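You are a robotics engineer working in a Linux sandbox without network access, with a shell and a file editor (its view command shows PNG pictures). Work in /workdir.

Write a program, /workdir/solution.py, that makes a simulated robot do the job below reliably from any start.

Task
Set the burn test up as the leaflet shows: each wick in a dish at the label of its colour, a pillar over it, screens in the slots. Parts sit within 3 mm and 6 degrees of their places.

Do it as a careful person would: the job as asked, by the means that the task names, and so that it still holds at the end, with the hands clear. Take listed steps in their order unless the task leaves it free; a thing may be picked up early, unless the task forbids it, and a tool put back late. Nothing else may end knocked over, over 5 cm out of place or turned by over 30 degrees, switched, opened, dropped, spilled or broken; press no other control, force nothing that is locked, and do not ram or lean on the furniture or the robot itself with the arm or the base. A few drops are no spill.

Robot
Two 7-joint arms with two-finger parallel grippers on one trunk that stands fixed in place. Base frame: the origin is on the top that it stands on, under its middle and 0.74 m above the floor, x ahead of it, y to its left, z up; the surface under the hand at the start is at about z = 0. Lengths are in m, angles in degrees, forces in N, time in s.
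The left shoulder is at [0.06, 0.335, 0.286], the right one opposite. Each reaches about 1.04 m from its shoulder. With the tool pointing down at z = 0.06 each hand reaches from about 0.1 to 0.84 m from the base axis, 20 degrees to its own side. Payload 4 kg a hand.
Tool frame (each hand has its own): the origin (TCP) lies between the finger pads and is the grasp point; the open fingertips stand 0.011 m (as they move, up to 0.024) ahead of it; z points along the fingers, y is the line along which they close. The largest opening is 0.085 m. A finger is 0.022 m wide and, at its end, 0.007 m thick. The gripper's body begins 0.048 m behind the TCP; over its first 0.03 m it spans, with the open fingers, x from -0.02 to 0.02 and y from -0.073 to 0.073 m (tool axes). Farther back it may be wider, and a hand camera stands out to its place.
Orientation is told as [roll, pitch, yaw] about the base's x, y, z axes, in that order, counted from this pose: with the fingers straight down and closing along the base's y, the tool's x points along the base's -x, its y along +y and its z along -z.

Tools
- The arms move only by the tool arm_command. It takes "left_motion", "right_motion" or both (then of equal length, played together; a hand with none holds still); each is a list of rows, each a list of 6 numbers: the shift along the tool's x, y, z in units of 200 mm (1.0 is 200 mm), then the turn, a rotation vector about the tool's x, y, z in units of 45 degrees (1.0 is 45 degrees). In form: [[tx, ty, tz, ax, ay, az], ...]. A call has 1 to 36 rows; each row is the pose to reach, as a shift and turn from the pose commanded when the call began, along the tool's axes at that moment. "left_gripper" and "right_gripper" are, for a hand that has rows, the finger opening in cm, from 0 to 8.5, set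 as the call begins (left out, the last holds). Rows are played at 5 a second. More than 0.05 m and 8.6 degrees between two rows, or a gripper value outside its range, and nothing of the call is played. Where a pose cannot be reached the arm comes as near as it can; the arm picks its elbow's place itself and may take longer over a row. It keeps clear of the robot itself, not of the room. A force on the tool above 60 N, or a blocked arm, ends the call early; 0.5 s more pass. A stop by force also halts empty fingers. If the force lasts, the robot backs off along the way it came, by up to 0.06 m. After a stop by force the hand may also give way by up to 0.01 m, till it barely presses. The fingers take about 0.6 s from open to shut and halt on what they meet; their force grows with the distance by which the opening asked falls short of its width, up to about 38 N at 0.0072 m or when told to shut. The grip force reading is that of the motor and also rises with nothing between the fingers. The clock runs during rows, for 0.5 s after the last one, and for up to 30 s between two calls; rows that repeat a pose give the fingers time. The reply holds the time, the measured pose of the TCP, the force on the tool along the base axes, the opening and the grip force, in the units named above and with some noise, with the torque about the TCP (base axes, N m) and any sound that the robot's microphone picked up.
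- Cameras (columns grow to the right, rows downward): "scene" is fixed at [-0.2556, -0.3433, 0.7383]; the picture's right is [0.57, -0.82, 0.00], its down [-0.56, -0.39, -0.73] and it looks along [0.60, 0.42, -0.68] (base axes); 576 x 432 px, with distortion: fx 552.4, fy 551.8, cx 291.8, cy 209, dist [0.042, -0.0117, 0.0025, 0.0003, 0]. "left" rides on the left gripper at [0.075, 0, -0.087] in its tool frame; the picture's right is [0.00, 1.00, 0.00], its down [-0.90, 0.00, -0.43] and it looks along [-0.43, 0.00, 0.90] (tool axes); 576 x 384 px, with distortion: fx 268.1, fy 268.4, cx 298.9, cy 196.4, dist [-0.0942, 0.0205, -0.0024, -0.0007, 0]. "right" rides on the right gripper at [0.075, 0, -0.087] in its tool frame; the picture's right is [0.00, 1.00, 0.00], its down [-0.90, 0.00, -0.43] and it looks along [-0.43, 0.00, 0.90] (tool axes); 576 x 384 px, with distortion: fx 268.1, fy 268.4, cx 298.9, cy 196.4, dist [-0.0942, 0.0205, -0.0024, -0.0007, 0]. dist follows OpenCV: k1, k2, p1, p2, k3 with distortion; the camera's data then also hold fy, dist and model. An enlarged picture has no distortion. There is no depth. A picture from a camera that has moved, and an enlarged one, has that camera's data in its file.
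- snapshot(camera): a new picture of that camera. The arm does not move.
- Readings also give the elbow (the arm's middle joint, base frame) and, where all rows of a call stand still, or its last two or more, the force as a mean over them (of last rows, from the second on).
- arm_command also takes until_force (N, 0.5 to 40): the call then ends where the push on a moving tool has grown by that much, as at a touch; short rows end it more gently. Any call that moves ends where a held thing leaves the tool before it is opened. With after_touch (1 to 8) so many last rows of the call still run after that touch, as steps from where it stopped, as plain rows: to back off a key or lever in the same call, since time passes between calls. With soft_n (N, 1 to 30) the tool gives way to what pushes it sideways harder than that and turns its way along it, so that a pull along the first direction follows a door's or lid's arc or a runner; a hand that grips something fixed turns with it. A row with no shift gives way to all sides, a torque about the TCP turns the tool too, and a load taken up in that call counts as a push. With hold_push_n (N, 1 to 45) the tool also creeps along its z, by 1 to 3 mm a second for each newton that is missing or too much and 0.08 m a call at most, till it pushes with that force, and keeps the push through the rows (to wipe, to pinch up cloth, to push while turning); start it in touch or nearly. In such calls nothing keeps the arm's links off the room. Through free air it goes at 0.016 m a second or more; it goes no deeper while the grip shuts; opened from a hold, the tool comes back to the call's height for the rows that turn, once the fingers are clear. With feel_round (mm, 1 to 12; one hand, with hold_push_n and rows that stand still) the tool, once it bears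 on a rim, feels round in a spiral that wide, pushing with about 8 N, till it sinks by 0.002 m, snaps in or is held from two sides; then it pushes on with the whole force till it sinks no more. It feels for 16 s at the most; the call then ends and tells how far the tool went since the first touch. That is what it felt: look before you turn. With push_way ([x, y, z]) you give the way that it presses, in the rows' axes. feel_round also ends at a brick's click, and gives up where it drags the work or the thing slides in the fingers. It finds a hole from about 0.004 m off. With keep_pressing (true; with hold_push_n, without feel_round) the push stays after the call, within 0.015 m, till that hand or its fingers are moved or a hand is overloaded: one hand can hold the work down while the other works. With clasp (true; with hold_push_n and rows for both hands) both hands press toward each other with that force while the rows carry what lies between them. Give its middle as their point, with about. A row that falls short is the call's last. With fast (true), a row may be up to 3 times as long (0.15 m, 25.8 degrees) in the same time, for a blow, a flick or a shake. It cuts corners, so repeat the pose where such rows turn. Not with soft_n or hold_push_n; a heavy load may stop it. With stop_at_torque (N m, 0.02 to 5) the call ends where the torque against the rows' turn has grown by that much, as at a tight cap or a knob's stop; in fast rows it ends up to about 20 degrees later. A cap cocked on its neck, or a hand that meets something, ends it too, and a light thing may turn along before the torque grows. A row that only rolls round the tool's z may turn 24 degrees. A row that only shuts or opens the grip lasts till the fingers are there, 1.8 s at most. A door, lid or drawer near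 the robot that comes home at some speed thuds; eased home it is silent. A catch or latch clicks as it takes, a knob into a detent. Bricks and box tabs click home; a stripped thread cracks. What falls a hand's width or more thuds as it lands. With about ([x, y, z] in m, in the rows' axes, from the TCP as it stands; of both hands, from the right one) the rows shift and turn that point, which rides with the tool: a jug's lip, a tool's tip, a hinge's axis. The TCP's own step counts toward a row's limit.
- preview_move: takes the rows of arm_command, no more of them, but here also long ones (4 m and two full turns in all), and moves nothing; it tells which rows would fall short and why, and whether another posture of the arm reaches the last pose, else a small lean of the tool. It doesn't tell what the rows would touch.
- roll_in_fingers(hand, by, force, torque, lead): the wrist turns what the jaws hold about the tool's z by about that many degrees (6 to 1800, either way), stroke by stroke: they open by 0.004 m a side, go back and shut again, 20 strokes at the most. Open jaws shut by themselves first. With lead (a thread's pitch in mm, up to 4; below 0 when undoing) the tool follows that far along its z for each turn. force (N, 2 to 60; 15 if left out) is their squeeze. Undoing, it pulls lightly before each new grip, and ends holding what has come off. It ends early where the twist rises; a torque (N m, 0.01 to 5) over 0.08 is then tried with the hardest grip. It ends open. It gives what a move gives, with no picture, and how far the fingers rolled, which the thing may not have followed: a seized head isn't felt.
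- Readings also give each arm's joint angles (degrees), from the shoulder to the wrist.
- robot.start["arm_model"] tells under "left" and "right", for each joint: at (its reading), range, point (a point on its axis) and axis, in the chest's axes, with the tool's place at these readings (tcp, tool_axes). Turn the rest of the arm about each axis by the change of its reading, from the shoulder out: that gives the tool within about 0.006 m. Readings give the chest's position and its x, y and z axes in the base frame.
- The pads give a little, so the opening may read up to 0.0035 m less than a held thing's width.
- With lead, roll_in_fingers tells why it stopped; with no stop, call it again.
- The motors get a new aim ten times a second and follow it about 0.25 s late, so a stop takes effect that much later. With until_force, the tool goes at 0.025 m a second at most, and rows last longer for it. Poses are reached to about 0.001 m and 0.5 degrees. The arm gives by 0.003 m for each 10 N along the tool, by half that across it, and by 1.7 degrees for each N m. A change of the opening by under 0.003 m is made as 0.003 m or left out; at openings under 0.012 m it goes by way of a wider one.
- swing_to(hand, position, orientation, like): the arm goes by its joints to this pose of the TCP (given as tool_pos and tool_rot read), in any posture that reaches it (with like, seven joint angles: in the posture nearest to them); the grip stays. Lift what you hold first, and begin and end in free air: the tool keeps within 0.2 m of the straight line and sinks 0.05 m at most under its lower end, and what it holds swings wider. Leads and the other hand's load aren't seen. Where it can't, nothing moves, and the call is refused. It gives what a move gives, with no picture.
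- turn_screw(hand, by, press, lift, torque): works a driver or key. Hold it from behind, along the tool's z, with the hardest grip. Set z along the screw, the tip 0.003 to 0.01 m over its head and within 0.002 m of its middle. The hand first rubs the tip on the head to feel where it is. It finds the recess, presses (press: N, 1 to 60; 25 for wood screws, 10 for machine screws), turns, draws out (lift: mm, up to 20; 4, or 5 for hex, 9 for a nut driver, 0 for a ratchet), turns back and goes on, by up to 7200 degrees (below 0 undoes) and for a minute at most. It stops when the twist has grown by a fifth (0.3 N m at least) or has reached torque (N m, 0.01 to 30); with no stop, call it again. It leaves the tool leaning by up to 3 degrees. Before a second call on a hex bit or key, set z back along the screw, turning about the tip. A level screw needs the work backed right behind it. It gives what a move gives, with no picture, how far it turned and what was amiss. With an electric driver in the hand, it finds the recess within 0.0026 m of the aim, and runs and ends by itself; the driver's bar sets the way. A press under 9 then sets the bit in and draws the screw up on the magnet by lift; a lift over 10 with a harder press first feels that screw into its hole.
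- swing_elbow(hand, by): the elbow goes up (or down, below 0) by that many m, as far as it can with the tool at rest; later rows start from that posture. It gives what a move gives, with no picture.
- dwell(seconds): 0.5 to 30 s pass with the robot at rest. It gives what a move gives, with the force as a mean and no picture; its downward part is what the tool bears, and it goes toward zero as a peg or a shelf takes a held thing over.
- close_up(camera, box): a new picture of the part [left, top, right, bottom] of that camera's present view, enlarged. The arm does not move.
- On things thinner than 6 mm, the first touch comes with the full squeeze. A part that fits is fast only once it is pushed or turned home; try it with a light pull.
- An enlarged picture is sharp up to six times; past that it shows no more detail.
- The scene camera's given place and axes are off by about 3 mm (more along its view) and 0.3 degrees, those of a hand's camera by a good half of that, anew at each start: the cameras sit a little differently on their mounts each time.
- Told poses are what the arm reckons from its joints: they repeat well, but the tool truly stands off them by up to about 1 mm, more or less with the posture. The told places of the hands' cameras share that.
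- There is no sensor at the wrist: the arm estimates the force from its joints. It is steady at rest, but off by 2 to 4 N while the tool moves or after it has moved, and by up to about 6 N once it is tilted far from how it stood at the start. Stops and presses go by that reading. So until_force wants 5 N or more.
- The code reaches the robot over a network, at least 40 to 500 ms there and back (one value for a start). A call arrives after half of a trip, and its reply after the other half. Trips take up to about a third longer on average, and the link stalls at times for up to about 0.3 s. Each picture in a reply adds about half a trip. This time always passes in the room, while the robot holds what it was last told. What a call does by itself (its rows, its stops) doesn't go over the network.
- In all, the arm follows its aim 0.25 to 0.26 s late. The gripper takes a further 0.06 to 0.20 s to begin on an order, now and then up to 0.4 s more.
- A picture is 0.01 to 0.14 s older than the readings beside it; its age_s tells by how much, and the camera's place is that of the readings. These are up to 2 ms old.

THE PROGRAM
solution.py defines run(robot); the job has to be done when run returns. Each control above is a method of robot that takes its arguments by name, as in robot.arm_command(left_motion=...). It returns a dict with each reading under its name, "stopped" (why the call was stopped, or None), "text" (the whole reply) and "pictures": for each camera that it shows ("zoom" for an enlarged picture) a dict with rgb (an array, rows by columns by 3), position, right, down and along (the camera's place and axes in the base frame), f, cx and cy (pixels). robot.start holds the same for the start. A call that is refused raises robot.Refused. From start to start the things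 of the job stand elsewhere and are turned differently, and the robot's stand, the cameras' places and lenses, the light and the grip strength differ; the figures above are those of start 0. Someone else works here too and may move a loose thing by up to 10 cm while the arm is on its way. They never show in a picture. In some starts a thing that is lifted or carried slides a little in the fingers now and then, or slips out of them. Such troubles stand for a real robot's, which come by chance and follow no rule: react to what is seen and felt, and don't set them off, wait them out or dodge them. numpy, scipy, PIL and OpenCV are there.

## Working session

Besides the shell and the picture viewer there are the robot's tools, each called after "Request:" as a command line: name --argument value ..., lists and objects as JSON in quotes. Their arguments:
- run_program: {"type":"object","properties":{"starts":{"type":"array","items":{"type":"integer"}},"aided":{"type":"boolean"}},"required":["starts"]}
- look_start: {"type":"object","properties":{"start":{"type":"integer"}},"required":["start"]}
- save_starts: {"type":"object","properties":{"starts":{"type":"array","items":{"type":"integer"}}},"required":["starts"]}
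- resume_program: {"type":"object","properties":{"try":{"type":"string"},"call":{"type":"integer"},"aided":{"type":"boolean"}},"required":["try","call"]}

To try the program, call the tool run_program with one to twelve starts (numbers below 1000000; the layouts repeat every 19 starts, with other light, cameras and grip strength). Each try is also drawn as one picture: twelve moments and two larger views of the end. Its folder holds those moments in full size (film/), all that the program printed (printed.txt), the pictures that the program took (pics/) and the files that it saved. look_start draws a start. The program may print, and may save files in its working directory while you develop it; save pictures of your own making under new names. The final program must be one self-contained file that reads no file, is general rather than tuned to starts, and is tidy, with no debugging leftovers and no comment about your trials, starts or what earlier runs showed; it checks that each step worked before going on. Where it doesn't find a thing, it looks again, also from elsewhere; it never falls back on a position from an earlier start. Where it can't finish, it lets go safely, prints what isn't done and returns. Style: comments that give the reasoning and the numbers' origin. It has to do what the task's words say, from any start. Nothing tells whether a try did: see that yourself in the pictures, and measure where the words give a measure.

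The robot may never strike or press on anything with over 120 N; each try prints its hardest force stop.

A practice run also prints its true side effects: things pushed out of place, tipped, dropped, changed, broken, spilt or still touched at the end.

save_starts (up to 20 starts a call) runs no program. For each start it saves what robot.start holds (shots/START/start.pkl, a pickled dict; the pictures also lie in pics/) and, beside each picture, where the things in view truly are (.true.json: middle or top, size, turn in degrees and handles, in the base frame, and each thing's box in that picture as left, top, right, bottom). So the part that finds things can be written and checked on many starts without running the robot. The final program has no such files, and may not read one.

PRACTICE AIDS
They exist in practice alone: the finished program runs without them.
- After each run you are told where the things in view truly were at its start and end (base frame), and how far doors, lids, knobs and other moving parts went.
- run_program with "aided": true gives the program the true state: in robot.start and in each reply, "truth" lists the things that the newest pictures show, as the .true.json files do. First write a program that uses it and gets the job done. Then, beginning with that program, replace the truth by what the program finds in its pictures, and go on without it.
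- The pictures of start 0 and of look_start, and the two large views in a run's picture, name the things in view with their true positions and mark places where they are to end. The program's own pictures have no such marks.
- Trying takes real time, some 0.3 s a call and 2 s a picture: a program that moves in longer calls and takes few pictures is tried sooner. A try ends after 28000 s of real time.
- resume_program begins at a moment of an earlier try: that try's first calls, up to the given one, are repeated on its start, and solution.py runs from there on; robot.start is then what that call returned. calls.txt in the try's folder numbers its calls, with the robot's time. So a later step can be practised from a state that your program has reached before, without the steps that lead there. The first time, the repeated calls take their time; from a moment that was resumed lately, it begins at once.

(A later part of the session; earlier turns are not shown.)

Request:
run_program --starts '[0,1,2,3,4,5,6,7,8,9]' --aided true

```text
start 0: the program ran to its end; ended at 73 s after 44 calls; force stops 0; side effects: none; picture: runs/008_start0/film.png
truly, at the start (base frame, m): burn test slab middle [0.328, 0.17, 0.012], turned 177.0 degrees; drip dish middle [0.231, 0.321, 0.018], turned 84.0 degrees; red test wick middle [0.258, 0.494, 0.034], turned -123.0 degrees; test pillar middle [0.167, -0.122, 0.026], turned 101.0 degrees; drip dish middle [0.358, 0.323, 0.019], turned -77.0 degrees; green test wick middle [0.283, 0.426, 0.043], turned 118.0 degrees; test pillar middle [0.179, -0.195, 0.019], turned 84.0 degrees; drip dish middle [0.458, 0.316, 0.019], turned 89.0 degrees; blue test wick middle [0.378, 0.495, 0.008], turned 17.0 degrees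; test pillar middle [0.318, -0.145, 0.035], turned -90.0 degrees; draught screen middle [0.384, -0.145, 0.057], turned -90.0 degrees; draught screen middle [0.449, -0.145, 0.057], turned -90.0 degrees; burn test leaflet middle [0.62, 0.099, 0.133], turned -92.0 degrees; screen board middle [0.35, -0.145, 0.014], turned -90.0 degrees; dish board middle [0.349, 0.362, 0.005], turned -77.0 degrees; green t-shirt middle [0.344, -0.393, 0.036], its own corners (two of the hem, then the upper outer ends) [[0.264, -0.39, 0.003], [0.34, -0.371, 0.002], [0.362, -0.493, 0.001], [0.285, -0.322, 0.003]], the middle of its top edge [0.438, -0.446, 0.002], 18% lying open
truly, at the end (base frame, m): burn test slab middle [0.328, 0.17, 0.012], turned 177.0 degrees; drip dish middle [0.231, 0.321, 0.018], turned 84.0 degrees; red test wick middle [0.258, 0.494, 0.034], turned -123.0 degrees; test pillar middle [0.167, -0.122, 0.026], turned 101.0 degrees; drip dish middle [0.358, 0.323, 0.019], turned -77.0 degrees; green test wick middle [0.283, 0.426, 0.043], turned 118.0 degrees; test pillar middle [0.179, -0.195, 0.019], turned 84.0 degrees; drip dish middle [0.458, 0.316, 0.019], turned 89.0 degrees; blue test wick middle [0.378, 0.495, 0.008], turned 17.0 degrees; test pillar middle [0.318, -0.145, 0.035], turned -90.0 degrees; draught screen middle [0.384, -0.145, 0.057], turned -90.0 degrees; draught screen middle [0.449, -0.145, 0.057], turned -90.0 degrees; screen board middle [0.35, -0.145, 0.014], turned -90.0 degrees; yellow tea towel middle [0.332, 0.643, 0.021], its own corners [[0.427, 0.724, 0.001], [0.379, 0.636, 0.001], [0.383, 0.556, 0.001], [0.159, 0.699, 0.001]], 24% lying open; dish board middle [0.349, 0.362, 0.005], turned -77.0 degrees; green t-shirt middle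 [0.344, -0.393, 0.036], its own corners (two of the hem, then the upper outer ends) [[0.264, -0.39, 0.003], [0.34, -0.371, 0.002], [0.362, -0.493, 0.001], [0.285, -0.322, 0.003]], the middle of its top edge [0.438, -0.446, 0.002], 18% lying open

start 1: the program ran to its end; ended at 63 s after 44 calls; force stops 0; side effects: none; picture: runs/008_start1/film.png
truly, at the start (base frame, m): burn test slab middle [0.327, 0.214, 0.012], turned -4.0 degrees; drip dish middle [0.213, 0.436, 0.018], turned -26.0 degrees; red test wick middle [0.242, 0.553, 0.043], turned 35.0 degrees; test pillar middle [0.106, -0.014, 0.026], turned 132.0 degrees; drip dish middle [0.352, 0.46, 0.019], turned -166.0 degrees; green test wick middle [0.289, 0.511, 0.043], turned -72.0 degrees; test pillar middle [0.182, -0.108, 0.019], turned -92.0 degrees; drip dish middle [0.42, 0.408, 0.019], turned -99.0 degrees; blue test wick middle [0.507, 0.455, 0.005], turned -71.0 degrees; test pillar middle [0.317, -0.045, 0.035], turned -91.0 degrees; draught screen middle [0.382, -0.046, 0.057], turned -91.0 degrees; draught screen middle [0.447, -0.047, 0.057], turned -91.0 degrees; dish board middle [0.342, 0.461, 0.005], turned -99.0 degrees; screen board middle [0.349, -0.046, 0.014], turned -91.0 degrees; burn test leaflet middle [0.617, 0.109, 0.133], turned -91.0 degrees; green t-shirt middle [0.344, -0.293, 0.036], its own corners (two of the hem, then the upper outer ends) [[0.264, -0.29, 0.003], [0.339, -0.271, 0.002], [0.362, -0.393, 0.001], [0.285, -0.222, 0.003]], the middle of its top edge [0.438, -0.346, 0.002], 18% lying open
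truly, at the end (base frame, m): burn test slab middle [0.327, 0.214, 0.012], turned -4.0 degrees; drip dish middle [0.213, 0.436, 0.018], turned -26.0 degrees; red test wick middle [0.242, 0.553, 0.043], turned 35.0 degrees; test pillar middle [0.106, -0.014, 0.026], turned 132.0 degrees; drip dish middle [0.352, 0.46, 0.019], turned -166.0 degrees; green test wick middle [0.289, 0.511, 0.043], turned -72.0 degrees; test pillar middle [0.182, -0.108, 0.019], turned -92.0 degrees; drip dish middle [0.42, 0.408, 0.019], turned -99.0 degrees; blue test wick middle [0.507, 0.455, 0.005], turned -71.0 degrees; test pillar middle [0.317, -0.045, 0.035], turned -91.0 degrees; draught screen middle [0.382, -0.046, 0.057], turned -91.0 degrees; draught screen middle [0.447, -0.047, 0.057], turned -91.0 degrees; green t-shirt middle [0.344, -0.293, 0.036], its own corners (two of the hem, then the upper outer ends) [[0.264, -0.29, 0.003], [0.339, -0.271, 0.002], [0.362, -0.393, 0.001], [0.285, -0.222, 0.003]], the middle of its top edge [0.438, -0.346, 0.002], 18% lying open; dish board middle [0.342, 0.461, 0.005], turned -99.0 degrees; screen board middle [0.349, -0.046, 0.014], turned -91.0 degrees; yellow tea towel middle [0.332, 0.743, 0.021], its own corners [[0.427, 0.824, 0.001], [0.379, 0.736, 0.001], [0.383, 0.652, 0.001], [0.159, 0.799, 0.001]], 24% lying open

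start 2: the program ran to its end; ended at 77 s after 44 calls; force stops 0; side effects: none; picture: runs/008_start2/film.png
truly, at the start (base frame, m): burn test slab middle [0.235, 0.026, 0.012], turned -10.0 degrees; drip dish middle [0.254, 0.324, 0.019], turned 130.0 degrees; red test wick middle [0.243, 0.442, 0.005], turned 31.0 degrees; test pillar middle [0.137, -0.151, 0.026], turned 150.0 degrees; drip dish middle [0.316, 0.235, 0.019], turned -93.0 degrees; green test wick middle [0.361, 0.406, 0.034], turned -165.0 degrees; test pillar middle [0.256, -0.242, 0.035], turned -90.0 degrees; drip dish middle [0.464, 0.253, 0.019], turned 97.0 degrees; blue test wick middle [0.456, 0.385, 0.043], turned 102.0 degrees; test pillar middle [0.314, -0.197, 0.035], turned -90.0 degrees; draught screen middle [0.38, -0.197, 0.057], turned -90.0 degrees; draught screen middle [0.445, -0.197, 0.057], turned -90.0 degrees; burn test leaflet middle [0.627, 0.051, 0.133], turned -90.0 degrees; green t-shirt middle [0.344, -0.443, 0.036], its own corners (two of the hem, then the upper outer ends) [[0.264, -0.44, 0.003], [0.34, -0.421, 0.002], [0.362, -0.543, 0.001], [0.285, -0.372, 0.003]], the middle of its top edge [0.438, -0.496, 0.002], 18% lying open; screen board middle [0.346, -0.197, 0.014], turned -90.0 degrees
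truly, at the end (base frame, m): burn test slab middle [0.235, 0.026, 0.012], turned -10.0 degrees; drip dish middle [0.254, 0.324, 0.019], turned 130.0 degrees; red test wick middle [0.243, 0.442, 0.005], turned 31.0 degrees; test pillar middle [0.137, -0.151, 0.026], turned 150.0 degrees; drip dish middle [0.316, 0.235, 0.019], turned -93.0 degrees; green test wick middle [0.361, 0.406, 0.034], turned -165.0 degrees; test pillar middle [0.256, -0.242, 0.035], turned -90.0 degrees; drip dish middle [0.464, 0.253, 0.019], turned 97.0 degrees; blue test wick middle [0.456, 0.385, 0.043], turned 102.0 degrees; test pillar middle [0.314, -0.197, 0.035], turned -90.0 degrees; draught screen middle [0.38, -0.197, 0.057], turned -90.0 degrees; draught screen middle [0.445, -0.197, 0.057], turned -90.0 degrees; yellow tea towel middle [0.332, 0.593, 0.021], its own corners [[0.427, 0.674, 0.001], [0.379, 0.586, 0.001], [0.383, 0.502, 0.001], [0.159, 0.649, 0.001]], 24% lying open; screen board middle [0.346, -0.197, 0.014], turned -90.0 degrees; dish board middle [0.344, 0.315, 0.005], turned -88.0 degrees; green t-shirt middle [0.344, -0.443, 0.036], its own corners (two of the hem, then the upper outer ends) [[0.264, -0.44, 0.003], [0.34, -0.421, 0.002], [0.362, -0.543, 0.001], [0.285, -0.372, 0.003]], the middle of its top edge [0.438, -0.496, 0.002], 18% lying open

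start 3: the program ran to its end; ended at 62 s after 44 calls; force stops 0; side effects: none; picture: runs/008_start3/film.png
truly, at the start (base frame, m): burn test slab middle [0.331, 0.073, 0.012], turned -20.0 degrees; drip dish middle [0.22, 0.278, 0.016], turned -114.0 degrees; red test wick middle [0.218, 0.427, 0.034], turned -144.0 degrees; test pillar middle [0.251, -0.095, 0.035], turned -94.0 degrees; drip dish middle [0.363, 0.34, 0.019], turned 72.0 degrees; green test wick middle [0.308, 0.406, 0.043], turned 41.0 degrees; test pillar middle [0.273, -0.216, 0.035], turned -171.0 degrees; drip dish middle [0.483, 0.337, 0.016], turned -121.0 degrees; blue test wick middle [0.516, 0.408, 0.005], turned 118.0 degrees; test pillar middle [0.305, -0.144, 0.035], turned -94.0 degrees; draught screen middle [0.371, -0.149, 0.057], turned -94.0 degrees; draught screen middle [0.436, -0.153, 0.057], turned -94.0 degrees; burn test leaflet middle [0.629, 0.002, 0.133], turned -90.0 degrees; green t-shirt middle [0.344, -0.393, 0.036], its own corners (two of the hem, then the upper outer ends) [[0.264, -0.39, 0.003], [0.339, -0.371, 0.002], [0.362, -0.493, 0.001], [0.284, -0.322, 0.003]], the middle of its top edge [0.437, -0.447, 0.002], 18% lying open; dish board middle [0.351, 0.369, 0.005], turned -91.0 degrees; screen board middle [0.337, -0.146, 0.014], turned -94.0 degrees
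truly, at the end (base frame, m): burn test slab middle [0.331, 0.073, 0.012], turned -20.0 degrees; drip dish middle [0.22, 0.278, 0.016], turned -114.0 degrees; red test wick middle [0.218, 0.427, 0.034], turned -144.0 degrees; test pillar middle [0.251, -0.095, 0.035], turned -94.0 degrees; drip dish middle [0.363, 0.34, 0.019], turned 72.0 degrees; green test wick middle [0.308, 0.406, 0.043], turned 41.0 degrees; test pillar middle [0.273, -0.216, 0.035], turned -171.0 degrees; drip dish middle [0.483, 0.337, 0.016], turned -121.0 degrees; blue test wick middle [0.516, 0.408, 0.005], turned 118.0 degrees; test pillar middle [0.305, -0.144, 0.035], turned -94.0 degrees; draught screen middle [0.371, -0.149, 0.057], turned -94.0 degrees; draught screen middle [0.436, -0.153, 0.057], turned -94.0 degrees; screen board middle [0.337, -0.146, 0.014], turned -94.0 degrees; yellow tea towel middle [0.332, 0.643, 0.021], its own corners [[0.427, 0.724, 0.001], [0.379, 0.636, 0.001], [0.384, 0.552, 0.001], [0.159, 0.699, 0.001]], 24% lying open; dish board middle [0.351, 0.369, 0.005], turned -91.0 degrees; green t-shirt middle [0.344, -0.393, 0.036], its own corners (two of the hem, then the upper outer ends) [[0.264, -0.39, 0.003], [0.339, -0.371, 0.002], [0.362, -0.493, 0.001], [0.284, -0.322, 0.003]], the middle of its top edge [0.437, -0.447, 0.002], 18% lying open

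start 4: the program ran to its end; ended at 60 s after 44 calls; force stops 0; side effects: none; picture: runs/008_start4/film.png
truly, at the start (base frame, m): burn test slab middle [0.247, 0.166, 0.012], turned -161.0 degrees; drip dish middle [0.125, 0.419, 0.017], turned -170.0 degrees; red test wick middle [0.135, 0.505, 0.034], turned 155.0 degrees; test pillar middle [0.071, -0.081, 0.026], turned 30.0 degrees; drip dish middle [0.213, 0.368, 0.019], turned 121.0 degrees; green test wick middle [0.196, 0.491, 0.043], turned -176.0 degrees; test pillar middle [0.16, -0.14, 0.035], turned -90.0 degrees; drip dish middle [0.359, 0.32, 0.017], turned -136.0 degrees; blue test wick middle [0.364, 0.541, 0.005], turned 28.0 degrees; test pillar middle [0.218, -0.095, 0.035], turned -90.0 degrees; draught screen middle [0.284, -0.095, 0.057], turned -90.0 degrees; draught screen middle [0.349, -0.095, 0.057], turned -90.0 degrees; burn test leaflet middle [0.522, 0.169, 0.133], turned -89.0 degrees; screen board middle [0.25, -0.095, 0.014], turned -90.0 degrees; green t-shirt middle [0.244, -0.343, 0.036], its own corners (two of the hem, then the upper outer ends) [[0.164, -0.34, 0.003], [0.239, -0.321, 0.002], [0.262, -0.443, 0.001], [0.184, -0.272, 0.003]], the middle of its top edge [0.337, -0.397, 0.002], 18% lying open
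truly, at the end (base frame, m): burn test slab middle [0.247, 0.166, 0.012], turned -161.0 degrees; drip dish middle [0.125, 0.419, 0.017], turned -170.0 degrees; red test wick middle [0.135, 0.505, 0.034], turned 155.0 degrees; test pillar middle [0.071, -0.081, 0.026], turned 30.0 degrees; drip dish middle [0.213, 0.368, 0.019], turned 121.0 degrees; green test wick middle [0.196, 0.491, 0.043], turned -176.0 degrees; test pillar middle [0.16, -0.14, 0.035], turned -90.0 degrees; drip dish middle [0.359, 0.32, 0.017], turned -136.0 degrees; blue test wick middle [0.364, 0.541, 0.005], turned 28.0 degrees; test pillar middle [0.218, -0.095, 0.035], turned -90.0 degrees; draught screen middle [0.284, -0.095, 0.057], turned -90.0 degrees; draught screen middle [0.349, -0.095, 0.057], turned -90.0 degrees; screen board middle [0.25, -0.095, 0.014], turned -90.0 degrees; green t-shirt middle [0.244, -0.343, 0.036], its own corners (two of the hem, then the upper outer ends) [[0.164, -0.34, 0.003], [0.239, -0.321, 0.002], [0.262, -0.443, 0.001], [0.184, -0.272, 0.003]], the middle of its top edge [0.337, -0.397, 0.002], 18% lying open; dish board middle [0.254, 0.412, 0.005], turned -91.0 degrees; yellow tea towel middle [0.232, 0.693, 0.021], its own corners [[0.327, 0.774, 0.001], [0.279, 0.686, 0.001], [0.284, 0.602, 0.001], [0.059, 0.749, 0.001]], 24% lying open

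start 5: the program ran to its end; ended at 81 s after 44 calls; force stops 0; side effects: none; picture: runs/008_start5/film.png
truly, at the start (base frame, m): burn test slab middle [0.309, 0.172, 0.012], turned -170.0 degrees; drip dish middle [0.224, 0.339, 0.019], turned 157.0 degrees; red test wick middle [0.237, 0.417, 0.043], turned -118.0 degrees; test pillar middle [0.24, -0.127, 0.035], turned -89.0 degrees; drip dish middle [0.367, 0.302, 0.019], turned 74.0 degrees; green test wick middle [0.4, 0.41, 0.043], turned -35.0 degrees; test pillar middle [0.275, -0.229, 0.035], turned -56.0 degrees; drip dish middle [0.449, 0.301, 0.019], turned -177.0 degrees; blue test wick middle [0.463, 0.386, 0.043], turned 16.0 degrees; test pillar middle [0.299, -0.17, 0.035], turned -89.0 degrees; draught screen middle [0.364, -0.169, 0.057], turned -89.0 degrees; draught screen middle [0.429, -0.167, 0.057], turned -89.0 degrees; green t-shirt middle [0.344, -0.393, 0.036], its own corners (two of the hem, then the upper outer ends) [[0.264, -0.39, 0.003], [0.339, -0.371, 0.002], [0.362, -0.493, 0.001], [0.284, -0.322, 0.003]], the middle of its top edge [0.437, -0.447, 0.002], 18% lying open; burn test leaflet middle [0.631, 0.065, 0.133], turned -90.0 degrees; screen board middle [0.331, -0.17, 0.014], turned -89.0 degrees; dish board middle [0.343, 0.364, 0.005], turned -95.0 degrees
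truly, at the end (base frame, m): burn test slab middle [0.309, 0.172, 0.012], turned -170.0 degrees; drip dish middle [0.224, 0.339, 0.019], turned 157.0 degrees; red test wick middle [0.237, 0.417, 0.043], turned -118.0 degrees; test pillar middle [0.24, -0.127, 0.035], turned -89.0 degrees; drip dish middle [0.367, 0.302, 0.019], turned 74.0 degrees; green test wick middle [0.4, 0.41, 0.043], turned -35.0 degrees; test pillar middle [0.275, -0.229, 0.035], turned -56.0 degrees; drip dish middle [0.449, 0.301, 0.019], turned -177.0 degrees; blue test wick middle [0.463, 0.386, 0.043], turned 16.0 degrees; test pillar middle [0.299, -0.17, 0.035], turned -89.0 degrees; draught screen middle [0.364, -0.169, 0.057], turned -89.0 degrees; draught screen middle [0.429, -0.167, 0.057], turned -89.0 degrees; screen board middle [0.331, -0.17, 0.014], turned -89.0 degrees; yellow tea towel middle [0.332, 0.643, 0.021], its own corners [[0.427, 0.724, 0.001], [0.379, 0.636, 0.001], [0.384, 0.552, 0.001], [0.159, 0.699, 0.001]], 24% lying open; dish board middle [0.343, 0.364, 0.005], turned -95.0 degrees; green t-shirt middle [0.344, -0.393, 0.036], its own corners (two of the hem, then the upper outer ends) [[0.264, -0.39, 0.003], [0.339, -0.371, 0.002], [0.362, -0.493, 0.001], [0.284, -0.322, 0.003]], the middle of its top edge [0.437, -0.447, 0.002], 18% lying open

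start 6: the program ran to its end; ended at 64 s after 44 calls; force stops 0; side effects: none; picture: runs/008_start6/film.png
truly, at the start (base frame, m): burn test slab middle [0.333, 0.209, 0.012], turned -23.0 degrees; drip dish middle [0.25, 0.412, 0.019], turned -81.0 degrees; red test wick middle [0.256, 0.587, 0.006], turned -174.0 degrees; test pillar middle [0.241, -0.015, 0.035], turned -98.0 degrees; drip dish middle [0.327, 0.447, 0.019], turned 92.0 degrees; green test wick middle [0.363, 0.538, 0.043], turned -141.0 degrees; test pillar middle [0.267, -0.127, 0.035], turned -51.0 degrees; drip dish middle [0.468, 0.429, 0.016], turned -79.0 degrees; blue test wick middle [0.431, 0.545, 0.043], turned 125.0 degrees; test pillar middle [0.292, -0.068, 0.035], turned -98.0 degrees; draught screen middle [0.358, -0.076, 0.057], turned -98.0 degrees; draught screen middle [0.422, -0.085, 0.057], turned -98.0 degrees; green t-shirt middle [0.344, -0.293, 0.036], its own corners (two of the hem, then the upper outer ends) [[0.264, -0.29, 0.003], [0.339, -0.271, 0.002], [0.362, -0.393, 0.001], [0.285, -0.222, 0.003]], the middle of its top edge [0.438, -0.346, 0.002], 18% lying open; screen board middle [0.324, -0.072, 0.014], turned -98.0 degrees; burn test leaflet middle [0.622, 0.206, 0.133], turned -87.0 degrees; dish board middle [0.328, 0.464, 0.005], turned -81.0 degrees
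truly, at the end (base frame, m): burn test slab middle [0.333, 0.209, 0.012], turned -23.0 degrees; drip dish middle [0.25, 0.412, 0.019], turned -81.0 degrees; red test wick middle [0.256, 0.587, 0.006], turned -174.0 degrees; test pillar middle [0.241, -0.015, 0.035], turned -98.0 degrees; drip dish middle [0.327, 0.447, 0.019], turned 92.0 degrees; green test wick middle [0.363, 0.538, 0.043], turned -141.0 degrees; test pillar middle [0.267, -0.127, 0.035], turned -51.0 degrees; drip dish middle [0.468, 0.429, 0.016], turned -79.0 degrees; blue test wick middle [0.431, 0.545, 0.043], turned 125.0 degrees; test pillar middle [0.292, -0.068, 0.035], turned -98.0 degrees; draught screen middle [0.358, -0.076, 0.057], turned -98.0 degrees; draught screen middle [0.422, -0.085, 0.057], turned -98.0 degrees; green t-shirt middle [0.344, -0.293, 0.036], its own corners (two of the hem, then the upper outer ends) [[0.264, -0.29, 0.003], [0.339, -0.271, 0.002], [0.362, -0.393, 0.001], [0.285, -0.222, 0.003]], the middle of its top edge [0.438, -0.346, 0.002], 18% lying open; dish board middle [0.328, 0.464, 0.005], turned -81.0 degrees; screen board middle [0.324, -0.072, 0.014], turned -98.0 degrees; yellow tea towel middle [0.332, 0.743, 0.021], its own corners [[0.427, 0.824, 0.001], [0.379, 0.736, 0.001], [0.383, 0.652, 0.001], [0.159, 0.799, 0.001]], 24% lying open

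start 7: the program ran to its end; ended at 66 s after 44 calls; force stops 0; side effects: none; picture: runs/008_start7/film.png
truly, at the start (base frame, m): burn test slab middle [0.347, 0.213, 0.012], turned 18.0 degrees; drip dish middle [0.265, 0.425, 0.019], turned -90.0 degrees; red test wick middle [0.269, 0.485, 0.043], turned -139.0 degrees; test pillar middle [0.148, -0.015, 0.026], turned 126.0 degrees; drip dish middle [0.351, 0.435, 0.019], turned 22.0 degrees; green test wick middle [0.317, 0.543, 0.043], turned 145.0 degrees; test pillar middle [0.26, -0.09, 0.035], turned -90.0 degrees; drip dish middle [0.445, 0.404, 0.019], turned 25.0 degrees; blue test wick middle [0.467, 0.52, 0.043], turned 124.0 degrees; test pillar middle [0.318, -0.045, 0.035], turned -90.0 degrees; draught screen middle [0.384, -0.045, 0.057], turned -90.0 degrees; draught screen middle [0.449, -0.045, 0.057], turned -90.0 degrees; burn test leaflet middle [0.63, 0.25, 0.133], turned -89.0 degrees; screen board middle [0.35, -0.045, 0.014], turned -90.0 degrees; green t-shirt middle [0.344, -0.293, 0.036], its own corners (two of the hem, then the upper outer ends) [[0.264, -0.29, 0.003], [0.339, -0.271, 0.002], [0.362, -0.393, 0.001], [0.285, -0.222, 0.003]], the middle of its top edge [0.438, -0.346, 0.002], 18% lying open; dish board middle [0.35, 0.465, 0.005], turned -90.0 degrees
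truly, at the end (base frame, m): burn test slab middle [0.347, 0.213, 0.012], turned 18.0 degrees; drip dish middle [0.265, 0.425, 0.019], turned -90.0 degrees; red test wick middle [0.269, 0.485, 0.043], turned -139.0 degrees; test pillar middle [0.148, -0.015, 0.026], turned 126.0 degrees; drip dish middle [0.351, 0.435, 0.019], turned 22.0 degrees; green test wick middle [0.317, 0.543, 0.043], turned 145.0 degrees; test pillar middle [0.26, -0.09, 0.035], turned -90.0 degrees; drip dish middle [0.445, 0.404, 0.019], turned 25.0 degrees; blue test wick middle [0.467, 0.52, 0.043], turned 124.0 degrees; test pillar middle [0.318, -0.045, 0.035], turned -90.0 degrees; draught screen middle [0.384, -0.045, 0.057], turned -90.0 degrees; draught screen middle [0.449, -0.045, 0.057], turned -90.0 degrees; green t-shirt middle [0.344, -0.293, 0.036], its own corners (two of the hem, then the upper outer ends) [[0.264, -0.29, 0.003], [0.339, -0.271, 0.002], [0.362, -0.393, 0.001], [0.285, -0.222, 0.003]], the middle of its top edge [0.438, -0.346, 0.002], 18% lying open; dish board middle [0.35, 0.465, 0.005], turned -90.0 degrees; screen board middle [0.35, -0.045, 0.014], turned -90.0 degrees; yellow tea towel middle [0.332, 0.743, 0.021], its own corners [[0.427, 0.824, 0.001], [0.379, 0.736, 0.001], [0.383, 0.652, 0.001], [0.159, 0.799, 0.001]], 24% lying open

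start 8: the program ran to its end; ended at 63 s after 44 calls; force stops 0; side effects: none; picture: runs/008_start8/film.png
truly, at the start (base frame, m): burn test slab middle [0.254, 0.167, 0.012], turned 179.0 degrees; drip dish middle [0.235, 0.31, 0.018], turned 43.0 degrees; red test wick middle [0.302, 0.379, 0.043], turned -99.0 degrees; test pillar middle [0.148, -0.098, 0.026], turned 26.0 degrees; drip dish middle [0.364, 0.349, 0.019], turned -89.0 degrees; green test wick middle [0.345, 0.413, 0.043], turned -59.0 degrees; test pillar middle [0.257, -0.19, 0.035], turned -90.0 degrees; drip dish middle [0.462, 0.27, 0.017], turned 84.0 degrees; blue test wick middle [0.459, 0.399, 0.043], turned -127.0 degrees; test pillar middle [0.316, -0.145, 0.035], turned -90.0 degrees; draught screen middle [0.381, -0.145, 0.057], turned -90.0 degrees; draught screen middle [0.446, -0.146, 0.057], turned -90.0 degrees; burn test leaflet middle [0.613, 0.082, 0.133], turned -90.0 degrees; screen board middle [0.348, -0.145, 0.014], turned -90.0 degrees; green t-shirt middle [0.344, -0.393, 0.036], its own corners (two of the hem, then the upper outer ends) [[0.264, -0.39, 0.003], [0.34, -0.371, 0.002], [0.362, -0.493, 0.001], [0.285, -0.322, 0.003]], the middle of its top edge [0.438, -0.446, 0.002], 18% lying open; dish board middle [0.364, 0.365, 0.005], turned -94.0 degrees
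truly, at the end (base frame, m): burn test slab middle [0.254, 0.167, 0.012], turned 179.0 degrees; drip dish middle [0.235, 0.31, 0.018], turned 43.0 degrees; red test wick middle [0.302, 0.379, 0.043], turned -99.0 degrees; test pillar middle [0.148, -0.098, 0.026], turned 26.0 degrees; drip dish middle [0.364, 0.349, 0.019], turned -89.0 degrees; green test wick middle [0.345, 0.413, 0.043], turned -59.0 degrees; test pillar middle [0.257, -0.19, 0.035], turned -90.0 degrees; drip dish middle [0.462, 0.27, 0.017], turned 84.0 degrees; blue test wick middle [0.459, 0.399, 0.043], turned -127.0 degrees; test pillar middle [0.316, -0.145, 0.035], turned -90.0 degrees; draught screen middle [0.381, -0.145, 0.057], turned -90.0 degrees; draught screen middle [0.446, -0.146, 0.057], turned -90.0 degrees; screen board middle [0.348, -0.145, 0.014], turned -90.0 degrees; yellow tea towel middle [0.332, 0.643, 0.021], its own corners [[0.427, 0.724, 0.001], [0.379, 0.636, 0.001], [0.383, 0.552, 0.001], [0.159, 0.699, 0.001]], 24% lying open; dish board middle [0.364, 0.365, 0.005], turned -94.0 degrees; green t-shirt middle [0.344, -0.393, 0.036], its own corners (two of the hem, then the upper outer ends) [[0.264, -0.39, 0.003], [0.34, -0.371, 0.002], [0.362, -0.493, 0.001], [0.285, -0.322, 0.003]], the middle of its top edge [0.438, -0.446, 0.002], 18% lying open

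start 9: the program ran to its end; ended at 76 s after 44 calls; force stops 0; side effects: none; picture: runs/008_start9/film.png
truly, at the start (base frame, m): burn test slab middle [0.246, 0.188, 0.012], turned -179.0 degrees; drip dish middle [0.255, 0.357, 0.019], turned -69.0 degrees; red test wick middle [0.269, 0.487, 0.043], turned -31.0 degrees; test pillar middle [0.218, -0.118, 0.035], turned -119.0 degrees; drip dish middle [0.383, 0.346, 0.019], turned -79.0 degrees; green test wick middle [0.41, 0.463, 0.043], turned 105.0 degrees; test pillar middle [0.247, -0.186, 0.035], turned -83.0 degrees; drip dish middle [0.479, 0.377, 0.019], turned 36.0 degrees; blue test wick middle [0.445, 0.483, 0.043], turned 82.0 degrees; test pillar middle [0.299, -0.134, 0.035], turned -83.0 degrees; draught screen middle [0.364, -0.126, 0.057], turned -83.0 degrees; draught screen middle [0.428, -0.117, 0.057], turned -83.0 degrees; burn test leaflet middle [0.63, 0.16, 0.133], turned -90.0 degrees; green t-shirt middle [0.344, -0.343, 0.036], its own corners (two of the hem, then the upper outer ends) [[0.264, -0.34, 0.003], [0.34, -0.321, 0.002], [0.362, -0.443, 0.001], [0.285, -0.272, 0.003]], the middle of its top edge [0.438, -0.396, 0.002], 18% lying open; screen board middle [0.331, -0.13, 0.014], turned -83.0 degrees; dish board middle [0.369, 0.424, 0.005], turned -91.0 degrees
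truly, at the end (base frame, m): burn test slab middle [0.246, 0.188, 0.012], turned -179.0 degrees; drip dish middle [0.255, 0.357, 0.019], turned -69.0 degrees; red test wick middle [0.269, 0.487, 0.043], turned -31.0 degrees; test pillar middle [0.218, -0.118, 0.035], turned -119.0 degrees; drip dish middle [0.383, 0.346, 0.019], turned -79.0 degrees; green test wick middle [0.41, 0.463, 0.043], turned 105.0 degrees; test pillar middle [0.247, -0.186, 0.035], turned -83.0 degrees; drip dish middle [0.479, 0.377, 0.019], turned 36.0 degrees; blue test wick middle [0.445, 0.483, 0.043], turned 82.0 degrees; test pillar middle [0.299, -0.134, 0.035], turned -83.0 degrees; draught screen middle [0.364, -0.126, 0.057], turned -83.0 degrees; draught screen middle [0.428, -0.117, 0.057], turned -83.0 degrees; screen board middle [0.331, -0.13, 0.014], turned -83.0 degrees; green t-shirt middle [0.344, -0.343, 0.036], its own corners (two of the hem, then the upper outer ends) [[0.264, -0.34, 0.003], [0.34, -0.321, 0.002], [0.362, -0.443, 0.001], [0.285, -0.272, 0.003]], the middle of its top edge [0.438, -0.396, 0.002], 18% lying open; dish board middle [0.369, 0.424, 0.005], turned -91.0 degrees; yellow tea towel middle [0.332, 0.693, 0.021], its own corners [[0.427, 0.774, 0.001], [0.379, 0.686, 0.001], [0.383, 0.602, 0.001], [0.159, 0.749, 0.001]], 24% lying open
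```

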